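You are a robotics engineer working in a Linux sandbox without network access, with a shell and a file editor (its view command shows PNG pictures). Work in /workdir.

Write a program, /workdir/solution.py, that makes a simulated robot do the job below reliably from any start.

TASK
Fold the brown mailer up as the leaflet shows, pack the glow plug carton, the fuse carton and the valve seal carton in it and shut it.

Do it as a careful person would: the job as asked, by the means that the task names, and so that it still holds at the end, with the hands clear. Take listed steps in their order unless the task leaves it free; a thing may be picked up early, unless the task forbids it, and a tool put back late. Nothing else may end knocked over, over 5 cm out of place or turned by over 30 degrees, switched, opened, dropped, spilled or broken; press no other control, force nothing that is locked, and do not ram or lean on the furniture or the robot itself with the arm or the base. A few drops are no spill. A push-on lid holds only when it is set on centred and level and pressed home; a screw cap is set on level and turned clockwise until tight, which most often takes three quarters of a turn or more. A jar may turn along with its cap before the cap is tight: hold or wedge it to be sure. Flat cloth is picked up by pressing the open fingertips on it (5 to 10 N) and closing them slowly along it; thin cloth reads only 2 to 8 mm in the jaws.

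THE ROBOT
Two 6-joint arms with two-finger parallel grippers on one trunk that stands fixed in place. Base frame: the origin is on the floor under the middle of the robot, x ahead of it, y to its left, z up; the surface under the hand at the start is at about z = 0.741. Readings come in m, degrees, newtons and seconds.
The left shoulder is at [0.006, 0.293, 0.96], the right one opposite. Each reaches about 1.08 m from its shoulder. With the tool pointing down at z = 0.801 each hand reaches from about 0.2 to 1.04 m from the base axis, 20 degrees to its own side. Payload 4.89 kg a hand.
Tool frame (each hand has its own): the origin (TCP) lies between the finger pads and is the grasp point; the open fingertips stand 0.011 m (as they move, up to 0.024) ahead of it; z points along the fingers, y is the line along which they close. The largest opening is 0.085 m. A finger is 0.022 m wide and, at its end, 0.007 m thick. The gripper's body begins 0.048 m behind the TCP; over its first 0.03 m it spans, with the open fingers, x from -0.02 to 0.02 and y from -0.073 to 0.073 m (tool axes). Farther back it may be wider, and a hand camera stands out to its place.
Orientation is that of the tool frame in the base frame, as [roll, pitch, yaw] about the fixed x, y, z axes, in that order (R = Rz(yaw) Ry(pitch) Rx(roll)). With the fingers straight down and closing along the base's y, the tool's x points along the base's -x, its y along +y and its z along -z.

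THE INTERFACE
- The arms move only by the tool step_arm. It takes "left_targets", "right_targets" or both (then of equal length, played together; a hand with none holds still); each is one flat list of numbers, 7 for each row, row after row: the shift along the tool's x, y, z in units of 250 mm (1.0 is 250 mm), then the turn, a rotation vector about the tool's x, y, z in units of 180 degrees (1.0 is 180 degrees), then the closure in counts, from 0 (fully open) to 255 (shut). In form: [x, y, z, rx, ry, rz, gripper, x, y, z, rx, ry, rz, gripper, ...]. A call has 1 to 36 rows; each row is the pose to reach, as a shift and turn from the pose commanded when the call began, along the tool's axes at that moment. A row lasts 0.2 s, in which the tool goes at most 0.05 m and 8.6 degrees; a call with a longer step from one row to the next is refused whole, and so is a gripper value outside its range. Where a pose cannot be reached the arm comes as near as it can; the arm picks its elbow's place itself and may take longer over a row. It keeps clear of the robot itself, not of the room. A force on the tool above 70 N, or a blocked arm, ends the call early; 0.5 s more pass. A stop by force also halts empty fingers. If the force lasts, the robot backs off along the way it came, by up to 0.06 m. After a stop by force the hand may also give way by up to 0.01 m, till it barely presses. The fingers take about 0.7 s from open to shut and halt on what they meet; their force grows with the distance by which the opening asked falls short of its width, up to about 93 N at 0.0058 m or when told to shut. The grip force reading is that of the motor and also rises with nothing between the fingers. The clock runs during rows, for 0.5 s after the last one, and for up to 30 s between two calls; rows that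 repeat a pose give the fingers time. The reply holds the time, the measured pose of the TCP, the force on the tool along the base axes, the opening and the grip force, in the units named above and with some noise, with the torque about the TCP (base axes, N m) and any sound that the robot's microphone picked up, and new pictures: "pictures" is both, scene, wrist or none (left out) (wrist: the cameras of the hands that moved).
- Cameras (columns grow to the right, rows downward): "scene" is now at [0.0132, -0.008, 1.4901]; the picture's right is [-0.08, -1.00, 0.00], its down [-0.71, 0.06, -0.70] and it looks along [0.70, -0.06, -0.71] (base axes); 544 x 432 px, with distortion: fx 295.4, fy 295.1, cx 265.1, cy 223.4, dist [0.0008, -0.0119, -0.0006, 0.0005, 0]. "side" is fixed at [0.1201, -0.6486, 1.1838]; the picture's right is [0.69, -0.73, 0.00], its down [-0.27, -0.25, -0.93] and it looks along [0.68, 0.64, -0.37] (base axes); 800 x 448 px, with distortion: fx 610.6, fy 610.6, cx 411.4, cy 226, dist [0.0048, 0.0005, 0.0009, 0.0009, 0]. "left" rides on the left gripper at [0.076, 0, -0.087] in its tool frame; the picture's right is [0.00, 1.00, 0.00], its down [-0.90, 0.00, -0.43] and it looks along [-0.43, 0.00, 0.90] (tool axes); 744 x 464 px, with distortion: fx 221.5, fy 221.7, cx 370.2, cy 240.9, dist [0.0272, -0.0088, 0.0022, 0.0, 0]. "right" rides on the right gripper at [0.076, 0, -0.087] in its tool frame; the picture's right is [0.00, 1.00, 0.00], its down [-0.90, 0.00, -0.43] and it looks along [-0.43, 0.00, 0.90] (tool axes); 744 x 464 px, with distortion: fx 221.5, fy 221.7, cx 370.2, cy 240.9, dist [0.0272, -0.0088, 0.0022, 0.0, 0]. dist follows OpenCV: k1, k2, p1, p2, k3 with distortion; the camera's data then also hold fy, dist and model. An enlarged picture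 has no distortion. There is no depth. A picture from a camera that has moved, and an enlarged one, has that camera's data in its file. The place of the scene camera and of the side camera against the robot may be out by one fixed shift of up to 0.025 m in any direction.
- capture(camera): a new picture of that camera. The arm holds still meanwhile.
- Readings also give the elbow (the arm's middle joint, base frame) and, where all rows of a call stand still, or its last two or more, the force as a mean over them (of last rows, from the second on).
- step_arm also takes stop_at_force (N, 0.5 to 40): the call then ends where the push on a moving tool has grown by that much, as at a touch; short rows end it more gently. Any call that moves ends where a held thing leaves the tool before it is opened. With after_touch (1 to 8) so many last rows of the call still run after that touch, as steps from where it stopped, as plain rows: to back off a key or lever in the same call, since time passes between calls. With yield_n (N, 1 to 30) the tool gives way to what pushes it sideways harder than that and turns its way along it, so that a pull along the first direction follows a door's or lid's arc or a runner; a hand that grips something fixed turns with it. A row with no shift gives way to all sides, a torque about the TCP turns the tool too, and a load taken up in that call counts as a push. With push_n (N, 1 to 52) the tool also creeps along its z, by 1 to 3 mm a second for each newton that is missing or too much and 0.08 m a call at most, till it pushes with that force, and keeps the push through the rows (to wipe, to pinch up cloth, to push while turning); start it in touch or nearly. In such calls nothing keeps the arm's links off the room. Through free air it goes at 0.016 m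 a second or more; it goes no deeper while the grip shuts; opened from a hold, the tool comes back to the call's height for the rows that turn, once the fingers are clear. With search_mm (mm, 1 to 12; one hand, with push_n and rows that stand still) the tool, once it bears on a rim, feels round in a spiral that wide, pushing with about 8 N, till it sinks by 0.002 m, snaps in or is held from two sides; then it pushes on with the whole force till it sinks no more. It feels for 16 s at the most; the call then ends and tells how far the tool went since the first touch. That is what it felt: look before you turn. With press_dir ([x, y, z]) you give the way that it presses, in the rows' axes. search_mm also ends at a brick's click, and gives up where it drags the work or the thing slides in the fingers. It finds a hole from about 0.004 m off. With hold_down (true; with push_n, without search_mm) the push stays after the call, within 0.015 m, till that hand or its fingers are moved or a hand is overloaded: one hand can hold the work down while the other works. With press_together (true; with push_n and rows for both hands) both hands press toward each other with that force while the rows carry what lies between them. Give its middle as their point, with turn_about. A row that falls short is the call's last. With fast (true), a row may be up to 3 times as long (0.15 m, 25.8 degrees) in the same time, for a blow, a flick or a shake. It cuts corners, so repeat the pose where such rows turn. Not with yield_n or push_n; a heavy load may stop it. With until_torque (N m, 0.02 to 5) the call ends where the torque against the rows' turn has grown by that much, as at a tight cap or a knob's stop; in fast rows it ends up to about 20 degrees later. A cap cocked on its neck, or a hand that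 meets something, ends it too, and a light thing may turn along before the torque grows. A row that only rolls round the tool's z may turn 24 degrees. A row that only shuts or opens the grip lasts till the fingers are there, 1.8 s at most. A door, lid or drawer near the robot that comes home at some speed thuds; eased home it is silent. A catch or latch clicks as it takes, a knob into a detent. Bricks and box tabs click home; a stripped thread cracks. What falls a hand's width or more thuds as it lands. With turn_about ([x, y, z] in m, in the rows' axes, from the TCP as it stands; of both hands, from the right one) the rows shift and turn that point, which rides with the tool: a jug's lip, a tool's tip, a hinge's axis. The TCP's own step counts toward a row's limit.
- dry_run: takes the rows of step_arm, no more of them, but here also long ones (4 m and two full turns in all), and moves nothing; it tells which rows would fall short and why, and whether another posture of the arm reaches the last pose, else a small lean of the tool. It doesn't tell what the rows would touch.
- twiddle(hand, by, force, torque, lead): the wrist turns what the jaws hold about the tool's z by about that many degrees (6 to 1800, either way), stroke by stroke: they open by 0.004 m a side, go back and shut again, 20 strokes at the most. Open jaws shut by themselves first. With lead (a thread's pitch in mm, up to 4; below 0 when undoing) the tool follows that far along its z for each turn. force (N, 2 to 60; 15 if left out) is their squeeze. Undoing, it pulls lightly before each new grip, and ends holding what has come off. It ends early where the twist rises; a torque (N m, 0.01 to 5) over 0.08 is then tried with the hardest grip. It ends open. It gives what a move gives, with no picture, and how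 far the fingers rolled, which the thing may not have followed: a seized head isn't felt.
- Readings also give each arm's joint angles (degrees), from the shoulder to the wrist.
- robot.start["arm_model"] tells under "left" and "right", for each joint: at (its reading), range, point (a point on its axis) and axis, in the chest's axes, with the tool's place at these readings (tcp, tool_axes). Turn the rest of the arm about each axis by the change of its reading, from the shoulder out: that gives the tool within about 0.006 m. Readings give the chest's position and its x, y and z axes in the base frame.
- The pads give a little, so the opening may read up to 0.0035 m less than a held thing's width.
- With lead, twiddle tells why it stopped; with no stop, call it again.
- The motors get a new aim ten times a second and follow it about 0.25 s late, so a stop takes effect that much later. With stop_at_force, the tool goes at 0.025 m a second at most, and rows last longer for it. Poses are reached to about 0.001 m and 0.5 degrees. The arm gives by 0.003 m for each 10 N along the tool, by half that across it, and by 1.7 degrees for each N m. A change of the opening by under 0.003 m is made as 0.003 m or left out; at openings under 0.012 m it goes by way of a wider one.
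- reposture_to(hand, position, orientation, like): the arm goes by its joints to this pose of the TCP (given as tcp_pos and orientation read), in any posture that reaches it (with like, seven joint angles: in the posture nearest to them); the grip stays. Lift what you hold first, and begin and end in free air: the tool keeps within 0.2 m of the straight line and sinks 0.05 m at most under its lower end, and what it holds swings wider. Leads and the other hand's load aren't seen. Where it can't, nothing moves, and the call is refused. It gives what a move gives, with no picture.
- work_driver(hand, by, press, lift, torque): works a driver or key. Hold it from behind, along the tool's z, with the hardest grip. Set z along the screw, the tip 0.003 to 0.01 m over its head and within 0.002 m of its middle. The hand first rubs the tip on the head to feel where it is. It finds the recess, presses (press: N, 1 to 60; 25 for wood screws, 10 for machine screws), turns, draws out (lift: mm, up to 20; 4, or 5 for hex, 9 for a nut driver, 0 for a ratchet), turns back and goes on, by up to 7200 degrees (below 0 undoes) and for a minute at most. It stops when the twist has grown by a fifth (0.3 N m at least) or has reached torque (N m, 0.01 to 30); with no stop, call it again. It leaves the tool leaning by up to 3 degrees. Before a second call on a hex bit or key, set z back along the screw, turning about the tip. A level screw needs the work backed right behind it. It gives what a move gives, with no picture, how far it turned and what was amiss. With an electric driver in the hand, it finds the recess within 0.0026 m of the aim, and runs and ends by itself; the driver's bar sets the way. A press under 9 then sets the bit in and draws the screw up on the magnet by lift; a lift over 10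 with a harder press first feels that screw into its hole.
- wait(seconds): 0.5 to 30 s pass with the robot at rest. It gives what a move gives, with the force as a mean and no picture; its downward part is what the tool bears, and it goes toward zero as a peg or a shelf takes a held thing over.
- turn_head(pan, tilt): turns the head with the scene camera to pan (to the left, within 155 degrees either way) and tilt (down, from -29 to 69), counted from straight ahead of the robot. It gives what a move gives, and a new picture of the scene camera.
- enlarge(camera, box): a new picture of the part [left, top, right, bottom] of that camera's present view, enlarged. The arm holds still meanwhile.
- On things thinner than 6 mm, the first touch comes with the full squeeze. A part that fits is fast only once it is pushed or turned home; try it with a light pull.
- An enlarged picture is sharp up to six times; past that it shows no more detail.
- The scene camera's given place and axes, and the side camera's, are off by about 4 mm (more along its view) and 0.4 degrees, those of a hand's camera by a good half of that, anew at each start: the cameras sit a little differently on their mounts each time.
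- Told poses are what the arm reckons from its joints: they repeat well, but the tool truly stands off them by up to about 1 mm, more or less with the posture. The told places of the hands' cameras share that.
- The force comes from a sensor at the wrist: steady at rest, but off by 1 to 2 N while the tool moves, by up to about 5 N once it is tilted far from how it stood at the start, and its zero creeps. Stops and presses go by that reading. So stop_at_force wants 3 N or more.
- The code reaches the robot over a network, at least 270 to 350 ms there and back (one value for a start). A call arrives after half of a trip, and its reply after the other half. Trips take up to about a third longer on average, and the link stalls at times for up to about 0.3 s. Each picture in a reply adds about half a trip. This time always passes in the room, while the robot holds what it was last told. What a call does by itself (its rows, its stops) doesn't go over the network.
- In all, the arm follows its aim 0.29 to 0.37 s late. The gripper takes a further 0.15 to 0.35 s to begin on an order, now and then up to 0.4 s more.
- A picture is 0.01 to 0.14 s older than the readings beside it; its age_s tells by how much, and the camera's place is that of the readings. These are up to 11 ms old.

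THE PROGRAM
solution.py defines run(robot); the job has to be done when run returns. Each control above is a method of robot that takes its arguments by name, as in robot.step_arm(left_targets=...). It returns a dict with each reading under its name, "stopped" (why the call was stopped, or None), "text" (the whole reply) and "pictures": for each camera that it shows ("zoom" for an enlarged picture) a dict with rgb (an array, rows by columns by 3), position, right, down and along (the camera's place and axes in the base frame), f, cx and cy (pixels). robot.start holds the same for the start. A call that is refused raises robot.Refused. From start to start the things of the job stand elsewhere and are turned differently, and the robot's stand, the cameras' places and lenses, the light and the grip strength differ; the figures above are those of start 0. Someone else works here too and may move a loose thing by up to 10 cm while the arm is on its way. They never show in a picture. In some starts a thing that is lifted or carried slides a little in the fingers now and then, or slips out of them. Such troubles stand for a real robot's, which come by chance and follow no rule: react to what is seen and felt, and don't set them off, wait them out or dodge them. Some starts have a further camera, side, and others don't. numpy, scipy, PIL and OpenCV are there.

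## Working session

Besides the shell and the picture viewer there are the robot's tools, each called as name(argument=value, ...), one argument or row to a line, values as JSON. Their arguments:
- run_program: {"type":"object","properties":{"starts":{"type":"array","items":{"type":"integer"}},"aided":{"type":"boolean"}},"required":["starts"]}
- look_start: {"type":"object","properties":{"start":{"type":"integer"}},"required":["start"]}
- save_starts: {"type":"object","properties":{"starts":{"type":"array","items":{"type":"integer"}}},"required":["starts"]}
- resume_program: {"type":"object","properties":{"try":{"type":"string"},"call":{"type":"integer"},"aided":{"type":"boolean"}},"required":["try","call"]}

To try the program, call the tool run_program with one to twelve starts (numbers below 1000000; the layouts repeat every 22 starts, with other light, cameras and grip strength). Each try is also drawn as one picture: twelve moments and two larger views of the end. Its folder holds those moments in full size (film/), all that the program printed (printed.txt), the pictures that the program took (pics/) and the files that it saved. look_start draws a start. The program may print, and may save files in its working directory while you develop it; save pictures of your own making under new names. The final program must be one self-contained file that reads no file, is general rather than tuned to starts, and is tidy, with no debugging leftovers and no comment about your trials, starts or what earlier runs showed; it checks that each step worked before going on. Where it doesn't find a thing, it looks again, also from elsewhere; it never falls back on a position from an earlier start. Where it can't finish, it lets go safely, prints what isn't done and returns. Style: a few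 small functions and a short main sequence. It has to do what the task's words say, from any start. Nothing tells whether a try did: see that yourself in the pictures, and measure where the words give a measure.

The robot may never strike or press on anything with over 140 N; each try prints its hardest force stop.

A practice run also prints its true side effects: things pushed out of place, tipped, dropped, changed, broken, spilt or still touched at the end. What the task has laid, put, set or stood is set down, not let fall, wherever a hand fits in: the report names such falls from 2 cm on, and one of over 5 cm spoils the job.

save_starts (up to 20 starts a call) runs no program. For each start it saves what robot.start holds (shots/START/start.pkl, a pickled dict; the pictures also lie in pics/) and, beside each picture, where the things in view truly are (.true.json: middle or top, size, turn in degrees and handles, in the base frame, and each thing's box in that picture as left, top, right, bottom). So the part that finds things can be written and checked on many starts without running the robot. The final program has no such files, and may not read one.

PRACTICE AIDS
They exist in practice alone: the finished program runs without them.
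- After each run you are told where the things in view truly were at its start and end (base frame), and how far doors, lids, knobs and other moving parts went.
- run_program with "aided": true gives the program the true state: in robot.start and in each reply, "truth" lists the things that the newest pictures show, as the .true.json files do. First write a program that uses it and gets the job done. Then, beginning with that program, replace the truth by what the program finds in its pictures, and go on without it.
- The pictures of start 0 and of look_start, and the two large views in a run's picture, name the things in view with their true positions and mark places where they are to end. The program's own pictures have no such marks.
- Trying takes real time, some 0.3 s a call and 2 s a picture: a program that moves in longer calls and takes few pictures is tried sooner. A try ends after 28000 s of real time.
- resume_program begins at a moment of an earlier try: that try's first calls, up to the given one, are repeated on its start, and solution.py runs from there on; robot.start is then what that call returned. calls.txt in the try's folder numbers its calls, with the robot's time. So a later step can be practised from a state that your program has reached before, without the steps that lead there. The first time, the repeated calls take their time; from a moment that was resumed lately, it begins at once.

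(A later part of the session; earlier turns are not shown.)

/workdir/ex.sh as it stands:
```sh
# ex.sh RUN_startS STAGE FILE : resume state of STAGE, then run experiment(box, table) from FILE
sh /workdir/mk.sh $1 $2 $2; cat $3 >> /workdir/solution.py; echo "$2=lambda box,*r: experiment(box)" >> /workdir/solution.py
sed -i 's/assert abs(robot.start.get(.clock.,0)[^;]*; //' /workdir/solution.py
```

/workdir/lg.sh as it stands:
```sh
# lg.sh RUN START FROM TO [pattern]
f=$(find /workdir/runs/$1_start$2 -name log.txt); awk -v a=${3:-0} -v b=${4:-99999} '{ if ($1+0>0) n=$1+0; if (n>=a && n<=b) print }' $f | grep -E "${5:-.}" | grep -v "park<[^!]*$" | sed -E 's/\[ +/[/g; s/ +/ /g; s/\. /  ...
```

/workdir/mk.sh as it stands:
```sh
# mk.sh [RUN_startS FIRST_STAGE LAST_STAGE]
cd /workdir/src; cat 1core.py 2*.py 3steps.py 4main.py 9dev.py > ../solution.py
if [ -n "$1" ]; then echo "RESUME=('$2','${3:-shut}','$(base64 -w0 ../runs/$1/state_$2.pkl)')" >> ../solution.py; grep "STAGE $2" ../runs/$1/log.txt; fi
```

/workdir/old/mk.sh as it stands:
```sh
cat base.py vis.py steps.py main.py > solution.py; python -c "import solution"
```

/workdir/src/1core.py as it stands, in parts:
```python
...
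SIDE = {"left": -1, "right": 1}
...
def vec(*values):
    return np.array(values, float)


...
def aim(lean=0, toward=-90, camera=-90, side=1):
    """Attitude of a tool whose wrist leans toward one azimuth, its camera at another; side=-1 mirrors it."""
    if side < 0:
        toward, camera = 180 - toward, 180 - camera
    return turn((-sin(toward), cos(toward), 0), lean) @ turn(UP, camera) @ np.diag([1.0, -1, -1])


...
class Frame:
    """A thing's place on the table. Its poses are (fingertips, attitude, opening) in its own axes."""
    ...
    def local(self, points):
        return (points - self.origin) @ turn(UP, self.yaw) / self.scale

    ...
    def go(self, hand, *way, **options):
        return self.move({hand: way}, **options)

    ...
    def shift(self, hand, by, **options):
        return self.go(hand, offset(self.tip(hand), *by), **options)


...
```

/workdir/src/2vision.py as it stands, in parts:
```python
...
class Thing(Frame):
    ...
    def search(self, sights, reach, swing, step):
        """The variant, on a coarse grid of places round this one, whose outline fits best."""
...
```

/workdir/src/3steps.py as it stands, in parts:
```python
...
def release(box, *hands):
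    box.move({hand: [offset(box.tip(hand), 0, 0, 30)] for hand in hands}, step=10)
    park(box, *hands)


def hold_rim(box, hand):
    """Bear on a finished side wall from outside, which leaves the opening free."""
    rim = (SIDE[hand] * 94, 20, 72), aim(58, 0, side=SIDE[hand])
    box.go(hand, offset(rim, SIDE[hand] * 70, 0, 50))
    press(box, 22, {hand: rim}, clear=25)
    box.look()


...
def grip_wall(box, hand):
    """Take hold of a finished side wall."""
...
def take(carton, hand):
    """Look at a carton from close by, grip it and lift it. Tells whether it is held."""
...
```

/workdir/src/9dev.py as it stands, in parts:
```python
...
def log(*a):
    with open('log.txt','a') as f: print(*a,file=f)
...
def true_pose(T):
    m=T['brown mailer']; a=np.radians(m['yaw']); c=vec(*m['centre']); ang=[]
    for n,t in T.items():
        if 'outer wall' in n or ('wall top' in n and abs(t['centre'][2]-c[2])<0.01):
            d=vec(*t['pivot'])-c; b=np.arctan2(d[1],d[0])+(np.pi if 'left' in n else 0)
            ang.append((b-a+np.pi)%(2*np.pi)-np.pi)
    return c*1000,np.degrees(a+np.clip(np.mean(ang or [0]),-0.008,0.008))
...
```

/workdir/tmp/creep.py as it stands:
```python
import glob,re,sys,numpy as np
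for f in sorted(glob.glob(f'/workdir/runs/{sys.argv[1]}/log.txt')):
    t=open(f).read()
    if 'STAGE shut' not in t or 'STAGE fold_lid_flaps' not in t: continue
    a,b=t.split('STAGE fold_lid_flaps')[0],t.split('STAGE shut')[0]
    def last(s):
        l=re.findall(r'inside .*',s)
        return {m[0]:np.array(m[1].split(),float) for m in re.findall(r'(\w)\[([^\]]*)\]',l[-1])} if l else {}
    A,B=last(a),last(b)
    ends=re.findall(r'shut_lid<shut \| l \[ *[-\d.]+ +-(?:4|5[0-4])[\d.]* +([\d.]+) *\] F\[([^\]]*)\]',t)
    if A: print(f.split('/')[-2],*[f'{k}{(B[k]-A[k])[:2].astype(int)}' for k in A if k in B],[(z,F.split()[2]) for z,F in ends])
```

```bash
cd /workdir && cat > tmp/grips.py <<'EOF'
import glob,re,sys,numpy as np
for f in sorted(glob.glob(f'/workdir/runs/{sys.argv[1]}/log.txt')):
    seq=[];name=None
    for l in open(f):
        m=re.match(r'\s+carton (\w+).*?\] -?\d+ \[([^\]]*)\] q[\d.]+ err \[([^\]]*)\]',l)
        if m: name=m[1]; true=float(m[2].split()[0])-float(m[3].split()[3])
        m=re.search(r'close_gently<take.* w([\d.]+) g(-?\d+)',l)
        if m: seq.append((float(m[1]),int(m[2]),'crack' in l))
        elif seq:
            if name: print(f.split('/')[-2][:3]+' '+f.split('/')[-2][9:],name[0],f'{true:.0f}',len(seq)//2,' '.join(f'{a[0]-true:+.1f}>{b[0]-true:+.1f}g{b[1]}{"!"*b[2]}' for a,b in list(zip(seq[::2],seq[1::2]))[-5:]))
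            seq=[]
EOF
python3 tmp/grips.py '09[01]*'
```

```text
090 160039 v 54 6 +5.2>+2.0g0 +4.0>+1.3g0 +3.3>+0.0g0 +2.5>-0.5g1 +1.5>-0.5g2
090 160039 g 30 8 +3.5>+0.5g0 +2.5>+0.0g2 +2.8>+0.0g1 +2.0>-0.5g2 +1.5>-0.5g3
090 160039 f 68 8 +4.0>+1.3g0 +3.2>+0.5g1 +2.5>+0.0g1 +2.0>-0.5g2 +1.3>-0.5g3
090 160039 v 54 10 +4.0>+1.3g0 +3.3>+0.0g0 +2.0>-0.5g2 +1.5>-0.8g2 +1.3>-0.8g3
090 22008 g 29 7 +5.3>+2.4g0 +4.3>+1.4g0 +3.3>+0.0g0 +2.4>-0.3g1 +1.7>-0.3g3
090 22008 f 75 24 +10.1>+6.2g0 +10.1>+6.2g0 +10.1>+6.2g0 +10.1>+6.2g0 +10.1>+6.2g0
090 22008 f 75 10 +4.5>+1.9g0 +3.9>+0.6g0 +2.5>+0.2g1 +2.9>+0.2g1 +2.2>+0.2g2
090 22008 v 51 8 +4.1>+1.1g0 +3.1>+0.2g0 +3.1>+0.2g0 +2.1>-0.2g2 +1.8>-0.2g3
090 229054 g 32 10 +4.1>+1.3g0 +3.3>+0.5g0 +2.4>-0.1g2 +2.7>-0.1g1 +1.9>-0.1g2
090 229054 g 32 9 +5.2>+2.4g0 +4.4>+1.3g0 +3.3>+0.5g0 +2.4>-0.1g1 +1.9>-0.1g2
090 229054 f 67 10 +4.1>+1.3g0 +3.0>-0.1g0 +2.2>-0.1g2 +2.7>-0.1g0 +1.9>-0.1g1
090 229054 v 46 9 +4.1>+1.3g0 +4.1>+1.3g0 +3.3>+0.5g0 +2.4>-0.1g2 +1.9>-0.1g2
090 298070 g 32 8 +5.2>+1.9g0 +4.0>+0.7g0 +3.1>+0.1g0 +1.9>-0.8g2 +1.3>-0.8g6
090 298070 g 32 6 +5.5>+2.8g0 +5.2>+2.5g0 +4.0>+0.7g0 +2.5>-0.5g0 +1.6>-0.8g4
090 298070 f 66 8 +4.8>+2.1g0 +3.9>+0.9g0 +3.9>+0.9g0 +2.7>+0.0g1 +2.1>+0.0g4
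090 298070 v 50 11 +3.1>+0.4g0 +2.5>-0.5g0 +2.5>-0.5g1 +1.6>-0.8g4 +0.7>-0.8g7
090 367085 g 30 9 +4.8>+2.1g0 +3.9>+0.9g0 +2.1>+2.1g0 +2.7>+0.0g0 +2.1>+0.0g2
090 367085 f 71 11 +2.5>-0.2g1 +1.9>-0.5g2 +2.2>-0.2g0 +1.9>-0.5g2 +1.3>-0.5g3
090 367085 v 52 8 +4.7>+1.7g0 +3.5>+0.8g0 +2.9>-0.1g1 +2.0>-0.4g2 +1.1>-0.7g3
090 436101 g 32 8 +5.6>+2.3g0 +4.3>+1.2g0 +3.2>+0.3g0 +2.3>-0.1g2 +2.1>-0.1g4
090 436101 g 32 8 +2.8>-0.1g1 +2.1>-0.1g3 +2.8>-0.1g0 +2.1>-0.1g3 +1.7>-0.1g4
090 436101 f 75 24 +10.1>+6.2g0 +10.1>+6.2g0 +10.1>+6.2g0 +10.1>+6.2g0 +10.1>+6.2g0
090 436101 f 75 10 +4.6>+1.8g0 +3.8>+0.7g0 +2.7>-0.2g1 +2.7>-0.2g0 +1.8>-0.2g2
090 436101 v 48 8 +5.2>+1.9g0 +3.9>+1.3g0 +3.9>+0.8g0 +2.8>+0.4g1 +1.9>+0.0g4
090 505116 f 74 8 +4.0>+0.9g0 +2.8>+0.1g0 +2.8>+0.1g0 +2.0>-0.3g2 +1.7>-0.3g3
090 505116 g 32 8 +5.8>+2.7g0 +4.7>+1.9g0 +3.9>+0.8g0 +2.7>+0.4g1 +1.9>+0.0g3
090 505116 f 74 10 +4.0>+0.9g0 +2.8>+0.1g0 +2.0>-0.3g2 +2.4>-0.3g1 +1.7>-0.3g3
090 505116 v 48 8 +3.9>+0.8g0 +2.7>+0.0g0 +2.7>+0.0g0 +1.9>-0.4g2 +1.5>-0.4g3
090 574132 v 49 9 +4.6>+1.5g0 +3.7>+0.9g0 +3.1>-0.3g0 +1.8>-0.6g1 +1.5>-0.6g3
090 574132 g 29 24 +2.3>+0.1g2 +2.3>+0.1g3 +1.4>+1.4g0 +2.3>+0.1g2 +2.3>+0.1g3
090 574132 f 70 13 +2.8>+0.1g0 +1.6>+1.6g0 +2.8>+0.1g1 +2.8>+0.1g0 +1.9>+0.1g2
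090 574132 v 49 8 +3.7>+3.7g0 +4.6>+1.8g0 +3.7>+0.6g0 +2.2>-0.6g1 +1.5>-0.6g2
090 643147 f 71 8 +4.2>+1.0g0 +3.2>+0.3g0 +2.4>-0.1g0 +1.4>-1.2g3 +0.6>-1.5g5
090 643147 v 49 12 +4.6>+1.8g0 +3.9>+0.7g0 +2.8>+0.0g0 +1.8>-0.8g2 +1.0>-1.1g5
090 643147 g 28 8 +5.5>+2.2g0 +4.0>+0.8g0 +3.7>+0.4g0 +1.9>-0.3g4 +1.5>-0.3g6
090 643147 f 71 11 +2.1>-0.4g1 +2.1>-0.4g1 +2.1>-0.4g1 +1.4>-1.2g3 +0.6>-1.5g5
090 643147 v 49 11 +3.6>+0.7g0 +3.6>+0.3g0 +3.6>+0.3g0 +2.1>-0.8g2 +1.4>-1.1g5
090 712156 g 31 9 +4.9>+2.3g0 +4.9>+1.9g0 +3.4>+0.2g0 +2.3>-0.2g2 +1.5>-0.2g4
090 712156 g 31 7 +5.5>+2.6g0 +4.5>+1.5g0 +3.4>+0.5g0 +3.0>-0.2g0 +1.5>-0.2g4
090 712156 f 75 24 +10.1>+6.1g0 +10.1>+6.1g0 +10.1>+6.1g0 +10.1>+6.1g0 +10.1>+6.1g0
090 712156 f 75 17 +0.2>+0.2g0 +1.4>-1.1g3 +1.8>-0.5g2 +0.2>+0.2g0 +1.0>-1.1g3
090 712156 v 53 5 +5.0>+2.3g0 +4.6>+1.3g0 +3.4>+0.6g0 +2.7>+0.2g2 +1.7>+0.2g4
090 781167 f 68 10 +2.8>+0.0g0 +1.5>+1.5g0 +2.3>-0.4g2 +2.8>+0.0g1 +1.3>-0.4g6
090 781167 v 53 5 +5.0>+2.2g0 +3.7>+1.0g0 +3.7>+1.0g0 +2.6>-0.3g0 +1.4>-0.5g5
090 781167 g 32 5 +6.4>+3.7g0 +5.2>+2.4g0 +4.3>+1.2g0 +2.4>-0.5g0 +1.6>-0.5g5
090 781167 f 68 8 +5.3>+2.3g0 +4.0>+1.3g0 +4.0>+0.9g0 +2.8>+0.0g0 +1.9>-0.4g4
090 781167 v 53 7 +3.7>+0.6g0 +2.6>-0.3g0 +1.8>-0.5g4 +2.2>-0.3g2 +1.0>-0.5g8
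090 91023 g 32 6 +5.6>+2.7g0 +4.8>+1.6g0 +3.5>+0.8g0 +2.7>+0.3g1 +2.4>+0.3g2
090 91023 f 65 8 +4.1>+0.9g0 +3.0>+0.3g0 +3.0>+0.3g0 +2.2>-0.2g1 +1.9>-0.2g2
090 91023 v 49 10 +4.6>+1.4g0 +3.5>+0.6g0 +2.5>+0.3g2 +3.5>+0.6g0 +2.2>+0.3g2
091 160039 v 54 8 +5.2>+2.0g0 +4.0>+1.3g0 +3.3>+0.5g0 +2.5>-0.5g1 +1.5>-0.5g2
091 160039 g 30 11 +2.8>+2.8g0 +3.5>+0.7g0 +2.8>+0.0g1 +2.0>-0.5g2 +1.5>-0.5g3
091 160039 f 68 19 -3.2>-6.0g0 -3.5>-6.8g0 -4.7>-7.3g2 -5.2>-7.5g2 -5.5>-7.5g2
091 160039 f 68 11 -2.7>-5.5g0 -3.5>-6.8g1 -4.7>-7.3g2 -5.2>-7.5g2 -5.5>-7.5g3
091 160039 v 54 11 +3.5>+0.5g0 +2.8>+0.0g1 +2.0>-0.5g2 +1.5>-0.8g3 +1.3>-0.8g3
091 22008 g 29 9 +5.3>+2.4g0 +4.3>+1.4g0 +3.0>+0.0g0 +2.4>-0.3g2 +1.7>-0.3g2
091 22008 f 75 10 +4.2>+1.6g0 +3.5>+0.6g0 +3.5>+0.2g0 +3.5>+0.2g2 +1.9>+0.2g2
091 22008 v 51 8 +5.1>+1.8g0 +3.8>+1.1g0 +3.8>+1.1g0 +3.1>+0.2g0 +1.8>-0.2g2
091 222 g 28 8 +3.6>+0.7g0 +2.8>+0.1g0 +2.8>+0.1g0 +1.9>-0.5g3 +1.2>-0.5g4
091 222 f 67 16 +4.6>+1.3g0 +3.4>+0.7g0 +2.5>+0.2g2 +3.0>+0.2g1 +2.2>+0.2g3
091 222 v 52 10 +2.7>+0.0g0 +2.1>-0.3g1 +1.6>-0.8g3 +2.1>-0.3g1 +0.9>-0.8g5
091 367085 g 30 5 +6.0>+2.7g0 +4.8>+2.1g0 +3.9>+1.2g0 +3.3>+0.0g0 +2.1>+0.0g2
091 367085 f 71 10 +4.6>+1.9g0 +3.7>+1.0g0 +3.1>-0.2g0 +1.9>-0.5g1 +1.3>-0.5g2
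091 367085 v 52 8 +4.1>+0.8g0 +2.9>-0.1g0 +2.9>-0.1g0 +2.0>-0.4g1 +1.7>-0.4g2
091 436101 g 32 11 +2.1>-0.1g4 +2.1>-0.1g4 +2.8>-0.1g1 +2.1>-0.1g3 +2.1>-0.1g4
091 436101 g 32 7 +4.7>+1.7g0 +3.6>+0.8g0 +2.8>-0.1g1 +2.1>-0.1g3 +1.7>-0.1g4
091 436101 f 75 24 +9.7>+5.7g0 +9.7>+5.7g0 +9.7>+5.7g0 +9.7>+5.7g0 +9.7>+5.7g0
091 436101 f 75 24 +9.7>+5.7g0 +9.7>+5.7g0 +9.7>+5.7g0 +9.7>+5.7g0 +9.7>+5.7g0
091 436101 f 75 8 +4.2>+1.3g0 +3.3>+0.2g0 +2.7>-0.2g0 +2.2>-0.2g2 +1.3>-0.6g3
091 436101 v 48 8 +5.9>+3.3g0 +5.2>+1.9g0 +3.9>+1.3g0 +2.8>+0.4g1 +1.9>+0.0g3
```

```bash
cd /workdir && cat tmp/gm.py | head -40; echo ----; cat tmp/cg.py | head -30; for r in 044 045 046 047 048 049 050 051 052; do for d in runs/${r}_*; do echo "== $d"; head -c 900 $d/printed.txt; done; done 2>/dev/null | head -150
```

```text
import sys; sys.path.insert(0,'/workdir')
from tools import *
from scipy.spatial.transform import Rotation as Rot
P={'a':([0.6238, 0.0305, 0.9769],[92.9, -40.1, 175.3],4),'b':([0.6239, 0.0305, 0.9767],[92.9, -40.2, 175.3],6),'c':([0.6239, 0.0305, 0.9768],[92.9, -40.1, 175.3],9),'d':([0.624, 0.028, 0.9767],[-102.9, -72.1, 10.3],11)}
out=[]
for k,(p,o,n) in P.items():
    c=load('runs/012_start6/pics/%03d_zoom.png'%n); R=Rot.from_euler('xyz',o,degrees=True).as_matrix()
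    ev=R[:,1] if k!='d' else R[:,0]
    ur=(-0.16,0.04); vr=(-0.1,0.1)
    im=rect(c,p,R[:,2],ev,ur,vr,0.0003); out.append(grid(im,ur,vr,0.0003,0.02))
save('tmp/g.png',np.vstack([np.hstack(out[:2]),np.hstack(out[2:])]))
----
import sys,re,glob
for f in sorted(glob.glob(f'/workdir/runs/{sys.argv[1]}/log.txt')):
    seq=[]; W=None
    for l in open(f):
        m=re.search(r'carton (\w+).*?\] -?\d+ \[ *([\d.]+).*err \[ *\S+ +\S+ +\S+ +(\S+)',l)
        if m and not seq: W=m.group(1),float(m.group(2))-float(m.group(3))
        m=re.search(r'w([\d.]+) g(\d+)',l)
        if 'close_gently' in l: seq.append(m.groups())
        elif seq and m and ('take' in l or 'carry' in l): seq.append(('>'+m.group(1),m.group(2)))
        elif seq:
            c=[s for s in seq if s[0][0]!='>']; P=list(zip(c[::2],c[1::2])); k=next(i for i,(a,b) in enumerate(P) if float(b[0])<float(P[-1][1][0])+.2)
            print(f.split('start')[1][:3],W[0],round(W[1]),*[f'{a[0]}>{b[0]}:{b[1]}' for a,b in P[k:k+6]],'|',*[f'{a}:{b}' for a,b in seq if a[0]=='>'][::2]); seq=[]
== runs/044_start14
Not done: the blank is not at the table's edge
raise_walls 132 fw=0 bw=-0 l=0 tf=0 lfe=1 lbe=0 low=-0 lwt=0 liw=0 llw=0 rfe=0 rbe=0 row=-0 rwt=0 riw=0 rlw=0
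== runs/044_start16
Not done: a hand met something in its way
shut 420 l=1 tf=54 llw=78 rwt=85 riw=94
== runs/044_start20
Not done: a hand met something in its way
shut 395 l=0 tf=55 llw=73 rwt=84 riw=96
== runs/044_start21
Not done: the valve seal carton is not packed
pack 384 l=1 tf=0 llw=-0 rlw=1
== runs/045_start21
fuse
[45. 71. 15.]
2.0: (5.4 g0) 2.2 g0.1
1.3: (5.4 g0) 1.4 g0.0
0.7: (4.3 g0) 0.1 g0.0
0.0: (4.3 g0) 0.1 g0.1
-0.7: (3.3 g0) -0.2 g2.5
-1.3: (2.7 g0) -0.2 g5.4
-2.0: (2.2 g0) -0.5 g6.5
-2.7: (2.2 g0) -0.5 g11.2
-3.3: (-0.5 g12) -0.5 g11.6
-4.0: (-0.5 g12) -2.1 g13.4
-4.7: (0.1 g0) -2.1 g13.6
-5.3: (-2.1 g14) -2.1 g13.6
-6.0: (-2.1 g14) -3.4 g14.6
-6.7: (-3.4 g15) -3.4 g14.9
glow plug
[28. 98. 17.]
2.0: (7.2 g0) 2.4 g0.0
1.3: (5.3 g0) 1.1 g0.1
0.7: (4.3 g0) 0.5 g0.1
0.0: (3.2 g0) 0.5 g0.0
-0.7: (3.2 g0) -0.5 g2.2
-1.3: (2.7 g0) -0.5 g4.6
-2.0: (2.4 g0) -0.5 g6.9
-2.7: (2.1 g0) -0.8 g12.9
-3.3: (-0.8 g13) -0.8 g12.8
-4.0: (-0.8 g13) -2.1 g14.5
-4.7: (-2.1 g14) -2.1 g14.4
-5.3: (-2.1 g14) -2.7 g16.6
-6.0: (-2.7 g17) -2.7 g16.2
-6.7: (-2.7 g16) -3.7 g18.5
None 86 fw=0 bw=0 l=0 tf=0 lfe=0 lbe=0 low=0 lwt=-0 liw=-0 llw=0 rfe=0 rbe=0 row=0 rwt=-0 riw=-0 rlw=0
== runs/046_start21
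49, -0.75, 0.72]
right_ft_torque: [0.1, -0.08, 0.03]
right_gripper_width: 0.0483
right_grasp_force: 0.1
right_joint angles: [-8.2, 49.2, 0.0, 81.9, 145.8, 88.3, -8.0]
right_elbow: [0.3799, -0.4591, 1.2379]
right joints allow a turn about the tool's z of: [180.0, -160.0]
chest position: [-0.0, 0.0001, 0.96]
chest axes: [[1.0, 0.0, 0.0], [0.0, 1.0, 0.0], [0.0, 0.0, 1.0]]
head pan, tilt: [-5.8, 32.3]
52 574.00 w52.5 g0.1  
48 575.70 w48.3 g0.0  
51 577.60 w51.5 g0.0  
47.33 579.60 w47.7 g0.1  
50.67 581.60 w50.4 g0.1  
46.67 583.50 w46.7 g0.8  
50 585.50 w50.9 g0.0  
46 587.00 w46.7 g0.9  
49.67 588.90 w49.6 g0.0  
45.33 592.40 w45.1 g0.1  
49 594.40 w49.3 g0.0  
44.67 595.80 w45.1 g0.1  
== runs/047_start21
[{'name': 'valve seal carton', 'centre': [0.853, -0.391, 0.753], 'size': [0.06, 0.049, 0.017], 'yaw': 0.0, 'tilt': 0, 'foot_top_z': [0.745, 0.762]}]
52 574.00 w52.5 g0.1  
48 575.70 w48.3 g0.0  
51 577.60 w51.5 g0.1  
47.33 579.60 w47.7 g0.0  
50.67 581.60 w50.4 g0.1  
46.67 583.50 w46.7 g0.5  
wait 584.90 w46.7 g1.1  
wait 586.40 w46.7 g1.0  
wait 587.80 w46.7 g1.5  
wait 589.20 w46.7 g1.5  
== runs/048_start21
50 1.2s w48.3 g0.1   | 46 2.0s w46.4 g4.5   | wait 2.4s w46.4 g4.1   | 
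50 2.0s w49.9 g0.0   | 45.33 1.9s w46.1 g6.7   | wait 2.5s w46.1 g5.9   | 
50 1.9s w49.6 g0.1   | 44.67 2.0s w46.1 g6.5   | wait 2.4s w46.1 g6.8   | 
50 2.0s w50.9 g0.2   | 44 1.9s w40.0 g0.1 CRACK  | wait 2.4s w44.0 g0.1   | 
50 1.9s w49.9 g0.1   | 45.33 2.0s w45.1 g0.1   | wait 2.3s w44.8 g0.0   | 
50 1.9s w49.9 g0.0   | 45 2.0s w45.1 g0.1   | wait 2.4s w44.8 g0.2   | 
50 1.9s w49.9 g0.0   | 46 1.9s w46.1 g0.0   | wait 2.3s w46.1 g0.1   | 
50 2.1s w49.9 g0.0   | 44 1.5s w44.0 g0.1   | 
50 1.4s w49.9 g0.0   | 44.67 1.6s w45.1 g0.0   | 
50 1.7s w49.9 g0.0   | 45.33 1.6s w44.8 g0.1   | 
50 1.6s w49.9 g0.0   | 46 1.9s w46.1 g0.1   | 
== runs/049_start21
0.3 3 2 0 0 1 2 2 1 1 0 4 2 1 0 1 3 | 2 1 0 0 0 0 0 0 0 0 0 0 0 0 0 0
0.7 2 1 4 2 1 4 3 2 1 4 2 1 4 2 1 1 | 3 2 1 1 0 0 0 4 2 1 0 0 0 0 4 2
1.0 4 3 5 2 5 2 5 13 2 2 3 2 1 4 2 2 | 5 2 1 5 2 5 2 1 4 2 6 3 1 5 2 6
1.3 4 3 5 3 5 13(-1.5) 2 1 4 2 1 4 3 1 4 2 | 7 0(-1.1) 0(-1.1) 0(-1.1) 0(-1.1) 0(-1.1) 0(-1.1) 0(-1.1) 0(-1.1) 0(-1.1) 0(-1.1) 0(-1.1) 0(-1.1) 0(-1.1) 0(-1.1) 0(-1.1)
1.7 5 0 0 0 0 0 1(-1.8) 0 0 0 0 0 0 0 0 0 | 0(-2.1) 0(-2.1) 0(-1.1) 0(-1.1) 0(-1.1) 0(-1.1) 0(-1.1) 0(-1.1) 0(-2.1) 0(-2.1) 0(-2.1) 0(-2.1) 0(-2.1) 0(-2.1) 0(-2.1) 0(-2.1)
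2.0 0(-2.1) 0(-2.1) 0(-2.1) 0(-2.1) 0(-2.1) 0(-2.1) 0(-2.1) 0(-2.1) 0(-2.1) 0(-2.1) 0(-2.1) 0(-2.1) 0(-2.1) 0(-2.1) 0(-2.1) 0(-2.1) | 0(-2.1) 0(-2.1) 0(-2.1) 0(-2.1) 0(-2.1) 0(-2.1) 0(-2.1) 0(-2.1) 0(-2.1) 0(-2.1) 0(-2.1) 0(-2.1) 0(-2.1) 0(-2.1) 0(-2.1) 0(-2.1)
2.3 0(-2.1) 0(-2.1) 0(-2.1) 0(-2.1) 0(-2.1) 0(-2.1) 0(-2.1) 0(-2.1) 0(-2.1) 0(-2.1) 0(-2== runs/050_start21
1.3 - - - - - - - - - - - - | - - 0(1.1) - - - - - - - - -
1.7 - - - - - - - - - - - - | - - - - 6 - - - - - - -
2.0 6 - - - - - - - - - - - | 7 - - - - - - - - - - -
2.3 8 8 8 8 8 8 8 8 8 8 8 8 | 8 8 8 8 8 8 8 8 9 8 8 8
2.7 0(-1.5) - - - - - - - - - - - | - - - - - - - - - - - -
None 207 fw=0 bw=0 l=0 tf=0 lfe=0 lbe=0 low=0 lwt=-0 liw=-0 llw=0 rfe=0 rbe=0 row=0 rwt=-0 riw=-0 rlw=0
== runs/051_start21
14:0>0(4.9) 14:0>0(3.8) 14:0>0(5.9) 14:0>0(5.9) 14:0>0(5.9) 14:0>0(5.9) 14:0>0(3.8) 14:0>0(7.0) 14:0>0(7.0) 14:0>0(7.0) 14:0>0(3.8) 14:0>0(4.3) 14:0>0(3.8) 14:0>0(8.6) 14:0>0(7.8) 14:0>0(7.8) 14:0>0(3.8) 14:0>0(5.9) 14:0>0(1.4) 14:0>0(7.8) 14:0>0(7.8) 14:0>0(7.5) 
14:0>0(3.7) 14:0>0(3.7) 14:0>0(4.0) 14:0>0(6.7) 14:0>0(6.4) 14:0>0(5.9) 14:0>0(4.0) 14:0>0(4.0) 14:0>0(2.1) 14:0>0(4.0) 14:0>0(4.0) 14:0>0(4.0) 14:0>0(3.7) 14:0>0(6.7) 14:0>0(4.8) 14:0>0(4.0) 14:0>0(4.0) 14:0>0(8.0) 14:0>0(8.0) 14:0>0(2.4) 14:0>0(1.6) 14:0>0(6.4) 
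None 774 fw=0 bw=0 l=0 tf=0 lfe=0 lbe=0 low=0 lwt=-0 liw=-0 llw=0 rfe=0 rbe=0 row=0 rwt=-0 riw=-0 rlw=0
== runs/052_start21
0 | 30 | 1.3: 0.1 0.1 | 1.7: 0.1 0.1 | 2.0: 0.1 -2.8 | 2.3: 0.1 -2.8 | 2.7: 0.1 -2.8
0 | 45.33 | 1.3: -0.2 -0.2 | 1.7: -0.2 -0.5 | 2.0: -0.2 -0.5 | 2.3: -0.2 -3.4 | 2.7: -0.2 -3.4
0 | 50.67 | 1.3: 0.5 0.5 | 1.7: 0.5 -2.7 | 2.0: 0.5 -2.7 | 2.3: 0.2 -2.7 | 2.7: 0.2 -2.7
1 | 30 | 1.3: 0.1 0.1 | 1.7: 0.1 0.1 | 2.0: 0.1 -3.1 | 2.3: -0.4 -3.6 | 2.7: 0.4 -2.5
1 | 45.33 | 1.3: 0.3 0.3 | 1.7: 0.3 0.3 | 2.0: 0.3 -2.9 | 2.3: 0.3 -2.4 | 2.7: 0.3 -2.4
1 | 50.67 | 1.3: 0.2 0.2 | 1.7: 0.2 -2.7 | 2.0: 0.5 -2.7 | 2.3: 0.2 -2.7 | 2.7: 0.2 -3.0
```

```bash
cd /workdir && for r in 045 048 049 050 051 052; do echo "== $r"; awk '/^RESUME=\(/{f=1;next} f' runs/${r}_start21/solution.py | cut -c1-260; done; echo; cat runs/050_start21/printed.txt | cut -c1-200; grep -h "crack" runs/044_start21/log.txt | cut -c1-200
```

```text
== 045
def experiment(box,table):
    arms=box.arms
    for carton,inc in ((box.cartons[1],2/3),(box.cartons[2],2/3)):
        hand="left" if carton.origin[1] > box.origin[1] else "right"
        carton.yaw=-90+wrap(carton.yaw+90,180)
        width,_,height=carton.size
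        carton.go(hand, astride(200, 85), astride(60, 85), astride(height+10,width+20))
        carton.go(hand, astride(7, width + 20), step=4)
        carton.go(hand, astride(6, width + 8), step=0.15)
        out=[]
        for o in round(width)+np.arange(2,-7,-inc):
            arms.jaws(hand,o+3.67); a=(arms.opening(hand),arms.squeeze(hand)); arms.jaws(hand,o)
            out.append(f"{o-width:.1f}: ({a[0]-width:.1f} g{a[1]:.0f}) {arms.opening(hand)-width:.1f} g{arms.squeeze(hand):.1f}"+(' CRACK' if 'crack' in arms.reading['text'] else '')+(' stop' if arms.reading['stopped'] else ''))
        print(carton.name,carton.size,*out,sep='\n')
        arms.jaws(hand,80); park(box,hand)
clear_way=lambda box,*r: experiment(box,DEV['table'])
== 048
== 049
def experiment(box,table):
    arms=box.arms; C={'right':box.cartons[1],'left':box.cartons[2]}
    for hand,carton in C.items():
        carton.yaw=-90+wrap(carton.yaw+90,180)
        width,_,height=carton.size
        carton.go(hand, astride(200, 85), astride(60, 85), astride(height+10,width+20))
        carton.go(hand, astride(7, width + 20), step=4)
        carton.go(hand, astride(6, width + 8), step=0.15)
    def both(d): arms.move({h:[(*arms.goal[h][:2],c.size[0]+d)] for h,c in C.items()})
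    for s in (1/3,2/3,1,4/3,5/3,2,7/3,8/3,3):
        out={h:[] for h in C}
        for i in range(16):
            both(4-s); both(-s)
            for h,c in C.items():
                d=arms.opening(h)-c.size[0]
                out[h].append(f"{arms.squeeze(h):.0f}"+(f'({d:.1f})' if abs(d+0.3)>0.75 else '')+'C'*('crack' in arms.reading['text'])+'S'*bool(arms.reading['stopped']))
        print(f'{s:.1f}',*out['right'],'|',*out['left'])
clear_way=lambda box,*r: experiment(box,DEV['table'])
== 050
def experiment(box,table):
    arms=box.arms; C={'right':box.cartons[1],'left':box.cartons[2]}
    for hand,carton in C.items():
        carton.yaw=-90+wrap(carton.yaw+90,180)
        width,_,height=carton.size
        carton.go(hand, astride(200, 85), astride(60, 85), astride(height+10,width+20))
        carton.go(hand, astride(7, width + 20), step=4)
        carton.go(hand, astride(6, width + 8), step=0.15)
    def both(d): arms.move({h:[(*arms.goal[h][:2],c.size[0]+d)] for h,c in C.items()})
    for s in (4/3,5/3,2,7/3,8/3):
        out={h:[] for h in C}
        for i in range(12):
            both(8); both(3-s); t=arms.reading['clock']; before={h:arms.opening(h) for h in C}
            both(3-s-5/3)
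            for h,c in C.items():
                d=arms.opening(h)-c.size[0]
                out[h].append('-' if before[h]-arms.opening(h)<0.1 and arms.squeeze(h)<1 else f"{arms.squeeze(h):.0f}"+(f'({d:.1f})' if abs(d+0.3)>0.75 else '')+'C'*('crack' in arms.reading['text'])+'S'*bool(arms.reading['stopped']))
        print(f'{s:.1f}',*out['right'],'|',*out['left'])
clear_way=lambda box,*r: experiment(box,DEV['table'])
== 051
def experiment(box,table):
    arms=box.arms; C={'right':box.cartons[1],'left':box.cartons[2]}; rng=np.random.default_rng(0)
    for hand,carton in C.items():
        carton.yaw=-90+wrap(carton.yaw+90,180)
        width,_,height=carton.size
        carton.go(hand, astride(200, 85), astride(60, 85), astride(height+10,width+20))
        for i in range(22):
            carton.go(hand, offset(astride(6, width + rng.uniform(4,8)),rng.uniform(-1,1),0,0), step=4); c=DEV['call']
            close_gently(arms,hand); n=DEV['call']-c; g=arms.squeeze(hand)
            carton.shift(hand,(0,0,20),step=10)
            print(f"{n}:{g:.0f}>{arms.squeeze(hand):.0f}({arms.opening(hand)-width:.1f})",end=' ')
            carton.shift(hand,(0,0,-20),step=10)
        print(); arms.jaws(hand,80); park(box,hand)
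clear_way=lambda box,*r: experiment(box,DEV['table'])
== 052

1.3 - - - - - - - - - - - - | - - 0(1.1) - - - - - - - - -
1.7 - - - - - - - - - - - - | - - - - 6 - - - - - - -
2.0 6 - - - - - - - - - - - | 7 - - - - - - - - - - -
2.3 8 8 8 8 8 8 8 8 8 8 8 8 | 8 8 8 8 8 8 8 8 9 8 8 8
2.7 0(-1.5) - - - - - - - - - - - | - - - - - - - - - - - -
None 207 fw=0 bw=0 l=0 tf=0 lfe=0 lbe=0 low=0 lwt=-0 liw=-0 llw=0 rfe=0 rbe=0 row=0 rwt=-0 riw=-0 rlw=0
267 574s take<handle | r [321.6 129.1   4.3] F[ 1 -2  0] w44.8 g0 !! heard: crack stopped in row 1 (right hand): the held thing left the tool; the commanded pose is now the measured one
```

```bash
cd /workdir && python3 tmp/creep.py '091*'; for s in 160039 22008 367085; do f=runs/091_start$s/log.txt; b=$(grep "STAGE fold_lid" $f | cut -d' ' -f1); c=$(grep "STAGE shut" $f | cut -d' ' -f1); echo == $s; sh lg.sh 091 $s $((b-9)) $c "inside|slide|set_down|LOOK" 120 | sed -E 's/ err .*//' | awk '/LOOK/{printf "%s ",$0; next}1'; done
```

```text
091_start160039 g[ 1 -1] f[ 0 -5] v[ 1 -5] [('66.1', '6')]
091_start22008 g[0 0] f[ 0 -2] v[ 1 -2] [('66.6', '3')]
091_start222 g[0 1] f[0 0] v[-1  1] [('65.9', '6')]
091_start367085 g[ 0 -1] f[-1 -1] v[ 1 -2] [('66.7', '4')]
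091_start436101 g[ 0 -1] f[ 1 -1] v[1 0] [('66.1', '4')]
== 160039
454 932s carry<set_down | r [-41.3 -14.7 43.3] F[0 0 -2] w53.2 g3
455 936s set_down<put_in | r [-41.5 -14.5 13.9] F[-1 1 1] w53.2 g4
456 937s set_down<put_in | r [-41 -7 13.3] F[0 0 -1] w53.5 g4
457 939s set_down<put_in | r [-40.7 -6.8 14.7] F[-1 0 -2] w60.0 g0
458 941s set_down<put_in | r [-19.6 -28.8 93.5] F[-1 -1 -1] w60.0 g0
463 LOOK look_for_cartons<handle q0.56 moved [-0 5.7] -0.2  inside g[-11 40 12.5] y0 t0 f[39 -3 10.5] y-1 t0 v[-42 -12 11.5] y-90 t0
467 956s slide<fold_lid_flaps | l [-94.4 -20.6 45.5] F[0 1 -1] w9.5 g38
468 960s slide<fold_lid_flaps | l [-94.4 -20.3 44 ] F[0 1 5] w9.5 g38
475 LOOK fold_lid_flaps<persist q0.54 moved [0.9 -0.5] 0.0  inside g[-11 40 12.5] y1 t0 f[39 -3 10.5] y0 t0 v[-42 -12 11.5] y-90 t0
481 LOOK fold_lid_flaps<persist q0.46 moved [0.2 0.5] -0.3  inside g[-11 40 12.5] y0 t0 f[39 -3 10.5] y-1 t0 v[-42 -12 11.5] y-90 t0
492 LOOK fold_tuck_flap<fold_lid_flaps q0.46 moved [0.1 -0.2] -0.1  inside g[-11 40 12.5] y0 t0 f[39 -4 10.5] y-1 t0 v[-42 -14 11.5] y-90 t0
502 LOOK fold_wing<fold_lid_flaps q0.44 moved [0 -0.1] 0.2  inside g[-10 39 12.5] y0 t0 f[40 -6 10.5] y-1 t0 v[-41 -15 11.5] y-90 t0
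509 LOOK fold_lid_flaps<persist q0.52 moved [-0.5 -0.6] 0.0  inside g[-10 39 12.5] y0 t0 f[39 -6 10.5] y-1 t0 v[-41 -16 11.5] y-90 t0
515 LOOK fold_lid_flaps<persist q0.50 moved [-0.4 -0.3] -0.1  inside g[-11 39 12.5] y0 t0 f[39 -5 10.5] y-1 t0 v[-42 -15 11.5] y-90 t0
525 LOOK fold_wing<fold_lid_flaps q0.47 moved [1.3 -0.2] -0.4  inside g[-10 39 12.5] y0 t0 f[39 -8 10.5] y-1 t0 v[-41 -16 11.5] y-90 t0
532 LOOK fold_lid_flaps<persist q0.50 moved [-0.2 -0.3] 0.0  inside g[-10 39 12.5] y0 t0 f[39 -8 10.5] y-1 t0 v[-41 -17 11.5] y-90 t0
== 22008
375 784s carry<set_down | r [-42 -12.4 42.8] F[1 1 -2] w50.8 g2
376 788s set_down<put_in | r [-41.7 -12 13.5] F[0 2 1] w50.8 g2
377 790s set_down<put_in | r [-42.6 -4.3 13.4] F[1 0 2] w51.2 g2
378 791s set_down<put_in | r [-42.3 -4.6 14.2] F[1 1 2] w56.8 g0
379 793s set_down<put_in | r [-20.7 -25.9 92.2] F[0 1 -2] w56.8 g0
384 LOOK look_for_cartons<handle q0.54 moved [2.1 7.8] 0.0  inside g[-11 40 12.5] y0 t0 f[38 -9 11.5] y0 t0 v[-45 -15 11.5] y89 t0
388 811s slide<fold_lid_flaps | l [-95.6 -19.1 46.8] F[0 1 0] w9.6 g29
389 815s slide<fold_lid_flaps | l [-95 -19.2 43.6] F[0 2 2] w9.6 g29
396 LOOK fold_lid_flaps<persist q0.52 moved [-0.2 -1.6] -0.0  inside g[-11 41 12.5] y0 t0 f[38 -9 11.5] y1 t0 v[-45 -15 11.5] y-90 t0
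402 LOOK fold_lid_flaps<persist q0.44 moved [-0.5 -1 ] -0.2  inside g[-11 41 12.5] y0 t0 f[38 -9 11.5] y1 t0 v[-45 -15 11.5] y-90 t0
413 LOOK fold_tuck_flap<fold_lid_flaps q0.42 moved [-0.5 0.4] 0.1  inside g[-10 40 12.5] y0 t0 f[39 -11 11.5] y1 t0 v[-44 -16 11.5] y-90 t0
423 LOOK fold_wing<fold_lid_flaps q0.41 moved [-0.1 -0.1] 0.2  inside g[-10 40 12.5] y0 t0 f[39 -12 11.5] y1 t0 v[-44 -17 11.5] y-90 t0
430 LOOK fold_lid_flaps<persist q0.53 moved [-0.1 0.1] 0.2  inside g[-11 40 12.5] y0 t0 f[38 -12 11.5] y1 t0 v[-45 -17 11.5] y-90 t0
436 LOOK fold_lid_flaps<persist q0.51 moved [-1.2 0.6] 0.2  inside g[-11 40 12.5] y0 t0 f[38 -11 11.5] y1 t0 v[-45 -17 11.5] y-90 t0
446 LOOK fold_wing<fold_lid_flaps q0.49 moved [0.3 0.2] 0.2  inside g[-11 40 12.5] y0 t0 f[38 -11 11.5] y1 t0 v[-44 -17 11.5] y-90 t0
453 LOOK fold_lid_flaps<persist q0.51 moved [0.3 -0.6] -0.1  inside g[-11 40 12.5] y-0 t0 f[38 -11 11.5] y1 t0 v[-44 -17 11.5] y90 t0
== 367085
346 710s carry<set_down | r [-42 -13.2 43.9] F[0 0 3] w51.6 g2
347 713s set_down<put_in | r [-42.4 -12.9 13.7] F[0 -2 4] w51.3 g2
348 715s set_down<put_in | r [-42 -4.8 13.5] F[0 -3 4] w51.3 g3
349 717s set_down<put_in | r [-41.7 -5.3 14.4] F[0 -1 3] w57.9 g0
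350 719s set_down<put_in | r [-20.6 -27.4 93.3] F[0 -1 3] w58.5 g0
355 LOOK look_for_cartons<handle q0.55 moved [1.8 6.9] -0.1  inside g[-9 41 12.5] y-0 t0 f[39 -8 11.5] y1 t0 v[-44 -13 12.5] y90 t0
359 735s slide<fold_lid_flaps | l [-95.2 -19.7 44.9] F[0 -1 -1] w9.6 g33
360 741s slide<fold_lid_flaps | l [-95.3 -18.5 43.6] F[0 -1 0] w9.6 g33
367 LOOK fold_lid_flaps<persist q0.52 moved [0.1 -0.1] -0.1  inside g[-9 40 12.5] y0 t0 f[38 -7 11.5] y1 t0 v[-44 -13 12.5] y-90 t0
373 LOOK fold_lid_flaps<persist q0.46 moved [-1.7 0.5] -0.3  inside g[-9 40 12.5] y0 t0 f[38 -7 11.5] y1 t0 v[-44 -13 12.5] y-90 t0
384 LOOK fold_tuck_flap<fold_lid_flaps q0.45 moved [0.3 -0.2] 0.2  inside g[-9 40 12.5] y0 t0 f[38 -8 11.5] y1 t0 v[-44 -14 12.5] y-90 t0
394 LOOK fold_wing<fold_lid_flaps q0.42 moved [-0.5 -0.3] 0.3  inside g[-9 39 12.5] y0 t0 f[38 -8 11.5] y1 t0 v[-44 -14 12.5] y-90 t0
401 LOOK fold_lid_flaps<persist q0.53 moved [0.2 -0.5] 0.1  inside g[-9 39 12.5] y0 t0 f[38 -8 11.5] y1 t0 v[-44 -14 12.5] y-90 t0
407 LOOK fold_lid_flaps<persist q0.51 moved [0.6 0.1] 0.1  inside g[-9 39 12.5] y-0 t0 f[39 -9 11.5] y1 t0 v[-43 -15 12.5] y90 t0
417 LOOK fold_wing<fold_lid_flaps q0.49 moved [0.4 -0.2] -0.2  inside g[-9 39 12.5] y-0 t0 f[38 -9 11.5] y1 t0 v[-43 -15 12.5] y90 t0
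424 LOOK fold_lid_flaps<persist q0.51 moved [0.4 -0.5] -0.1  inside g[-9 40 12.5] y0 t0 f[38 -9 11.5] y1 t0 v[-43 -15 12.5] y-90 t0
```

```bash
cd /workdir && cat > tmp/x1.py <<'EOF'

def ins(box,tag):
    r=box.arms.robot.capture(camera='scene'); T={t['name']:t for t in r['truth']}
    for c in ('left','right'):
        if 'brown mailer' not in T or 'valve seal carton' not in T:
            T.update({t['name']:t for t in box.arms.robot.capture(camera=c)['truth']})
    if 'brown mailer' not in T: print(tag,'?'); return
    F=Frame(None,*true_pose(T)); print(tag,T['brown mailer'].get('tilt'),T['brown mailer'].get('foot_top_z'),*[f"{n[0]}{F.local(vec(*t['centre'])*1000).round(1)[:2]}" for n,t in T.items() if 'carton' in n])
def experiment(box):
    ins(box,'start')
    for i in range(2): box.arms.robot.wait(seconds=30); ins(box,'free')
    grip_wall(box,'right'); ins(box,'grip')
    for i in range(3): box.arms.robot.wait(seconds=30); ins(box,'held')
    for i in range(3):
        box.shift('left',(0,50,0)); box.shift('left',(0,-50,0)); box.shift('left',(0,50,0)); box.shift('left',(0,-50,0)); ins(box,'other moves')
EOF
sh ex.sh 091_start160039 fold_lid_flaps tmp/x1.py
```

```text
463 ==== STAGE fold_lid_flaps
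```

resume_program(
  try="091_start160039",
  call=463,
  aided=true,
)

```text
start 160039: the program ran to its end; ended at 1130 s after 30 calls; force stops 0; side effects: post fuses broken; post box right side is still touched; post box right inner is still touched; picture: runs/092_start160039/film.png
truly, at the start (base frame, m): brown mailer middle [0.723, 0.068, 0.749], turned -90.0 degrees; glow plug carton middle [0.931, 0.284, 0.757], turned 4.0 degrees; brown mailer inside top [0.727, 0.068, 0.75], turned -90.0 degrees; fuse carton middle [0.776, -0.338, 0.755], turned -60.0 degrees; valve seal carton middle [0.628, -0.256, 0.756], turned -49.0 degrees; brown mailer left wall top middle [0.723, 0.239, 0.749], turned to 0.0 degrees (shut 90.0, open 0.0); brown mailer left outer wall middle [0.723, 0.201, 0.749], turned to -0.0 degrees (shut 90.0, open 0.0); brown mailer left inner wall middle [0.724, 0.276, 0.749], turned to 0.0 degrees (shut 90.0, open 0.0); brown mailer left front ear middle [0.634, 0.189, 0.749], turned to -0.0 degrees (shut 90.0, open 0.0); brown mailer left back ear middle [0.813, 0.188, 0.749], turned to 0.0 degrees (shut 90.0, open 0.0); brown mailer front wall middle [0.632, 0.068, 0.749], turned to 0.0 degrees (shut 90.0, open 0.0); brown mailer right inner wall middle [0.722, -0.14, 0.749], turned to 0.0 degrees (shut 90.0, open 0.0); brown mailer back wall middle [0.814, 0.068, 0.749], turned to -0.0 degrees (shut 90.0, open 0.0); brown mailer right wall top middle [0.722, -0.103, 0.749], turned to 0.0 degrees (shut 90.0, open 0.0); brown mailer left lid wing middle [0.903, 0.18, 0.749], turned to 0.0 degrees (shut 90.0, open 0.0); brown mailer right front ear middle [0.632, -0.052, 0.749], turned to -0.0 degrees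 (shut 90.0, open 0.0)
truly, at the end (base frame, m): brown mailer middle [0.676, 0.042, 0.749], turned -90.0 degrees; glow plug carton middle [0.714, 0.052, 0.76], turned -90.0 degrees; brown mailer inside top [0.68, 0.042, 0.75], turned -90.0 degrees; fuse carton middle [0.671, 0.002, 0.758], turned -91.0 degrees; valve seal carton middle [0.661, 0.083, 0.759], turned 0.0 degrees; brown mailer right front ear middle [0.644, -0.053, 0.782], turned to 89.5 degrees (shut 90.0, open 0.0); brown mailer right wall top middle [0.676, -0.053, 0.818], turned to 91.3 degrees (shut 90.0, open 0.0); brown mailer right inner wall middle [0.676, -0.05, 0.784], turned to 89.2 degrees (shut 90.0, open 0.0); brown mailer right outer wall middle [0.676, -0.057, 0.784], turned to 89.9 degrees (shut 90.0, open 0.0); brown mailer right back ear middle [0.707, -0.053, 0.782], turned to 89.5 degrees (shut 90.0, open 0.0); brown mailer front wall middle [0.62, 0.042, 0.783], turned to 89.6 degrees (shut 90.0, open 0.0); brown mailer right lid wing middle [0.733, -0.071, 0.873], turned to 1.3 degrees (shut 90.0, open 0.0); brown mailer back wall middle [0.733, 0.042, 0.783], turned to 89.6 degrees (shut 90.0, open 0.0); brown mailer lid middle [0.735, 0.042, 0.873], turned to -1.0 degrees (shut 90.0, open 0.0); brown mailer left inner wall middle [0.677, 0.133, 0.783], turned to 85.8 degrees (shut 90.0, open 0.0); brown mailer left front ear middle [0.645, 0.137, 0.782], turned to 89.5 degrees (shut 90.0, open 0.0)
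truly, parts that move: brown mailer left wall top turns from 90 (shut) to 0 (open) degrees: 0 at the start, 0 to 94.8 on the way, 93.6 at the end; brown mailer left outer wall turns from 90 (shut) to 0 (open) degrees: -0 at the start, -0 to 90.3 on the way, 89.6 at the end; brown mailer left inner wall turns from 90 (shut) to 0 (open) degrees: 0 at the start, 0 to 108.4 on the way, 85.8 at the end; brown mailer left front ear turns from 90 (shut) to 0 (open) degrees: -0 at the start, -0 to 153.5 on the way, 89.5 at the end; brown mailer left back ear turns from 90 (shut) to 0 (open) degrees: 0 at the start, -23 to 150 on the way, 89.5 at the end; brown mailer front wall turns from 90 (shut) to 0 (open) degrees: 0 at the start, -3.8 to 129.3 on the way, 89.6 at the end; brown mailer right inner wall turns from 90 (shut) to 0 (open) degrees: 0 at the start, 0 to 110 on the way, 89.2 at the end; brown mailer back wall turns from 90 (shut) to 0 (open) degrees: -0 at the start, -0.7 to 145.3 on the way, 89.6 at the end
start 0 [0.747, 0.75] g[-11.  40.] f[39. -3.] v[-42. -12.]
free 0 [0.747, 0.75] g[-11.  40.] f[39. -3.] v[-42. -12.]
free 0 [0.747, 0.75] g[-11.  40.] f[39. -3.] v[-42. -12.]
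grip 0 [0.747, 0.75] g[-11.  40.] f[40. -3.] v[-42. -12.]
held 0 [0.747, 0.75] g[-10.  39.] f[40. -4.] v[-41. -14.]
held 0 [0.747, 0.75] g[-10.  39.] f[40. -5.] v[-41. -15.]
held 0 [0.747, 0.75] g[-10.  38.] f[40. -5.] v[-41. -15.]
other moves 0 [0.747, 0.75] g[-11.  38.] f[40. -6.] v[-41. -15.]
other moves 0 [0.747, 0.75] g[-10.  38.] f[40. -5.] v[-41. -15.]
other moves 0 [0.747, 0.75] g[-10.  38.] f[40. -5.] v[-41. -15.]
None 493 [0. 0. 0.] l=-1 tf=0 llw=0 rlw=0
```

```bash
cd /workdir && python3 - <<'EOF'
s=open('tmp/x1.py').read().split('def experiment')[0]
s+='''def experiment(box):
    ins(box,'start'); A=box.arms
    def jit(h):
        F=[];
        for i in range(8): r=A.robot.step_arm(**{h+'_targets':[0]*6+[max(0,round(255-3*A.goal[h][2]))]}); F.append([*r[h+'_ft_force'],r[h+'_grasp_force'],1000*r[h+'_gripper_width']])
        print('  mean',np.mean(F,0),'sd',np.std(F,0))
    hold_rim(box,'right'); jit('right')
    for i in range(2): box.arms.robot.wait(seconds=30)
    ins(box,'rim'); release(box,'right')
    hand='right'; side, attitude = SIDE[hand], aim(24)
    box.go(hand, ((side * 190, -60, 150), attitude, 30), ((side * 95, -60, 125), attitude, 30),((side * 95, -40, 88), attitude, 30))
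    box.go(hand, ((side * 95, -20, 45), attitude, 30), step=15)
    for o,z in ((8,42),(8,46),(2,46),(2,42)):
        box.go(hand, ((side * 95, -20, z), attitude, o), step=0.6); jit(hand)
        for i in range(2): box.arms.robot.wait(seconds=30)
        ins(box,f'{o} {z}')
'''
open('tmp/x2.py','w').write(s)
EOF
sh ex.sh 091_start160039 fold_lid_flaps tmp/x2.py
```

```text
463 ==== STAGE fold_lid_flaps
```

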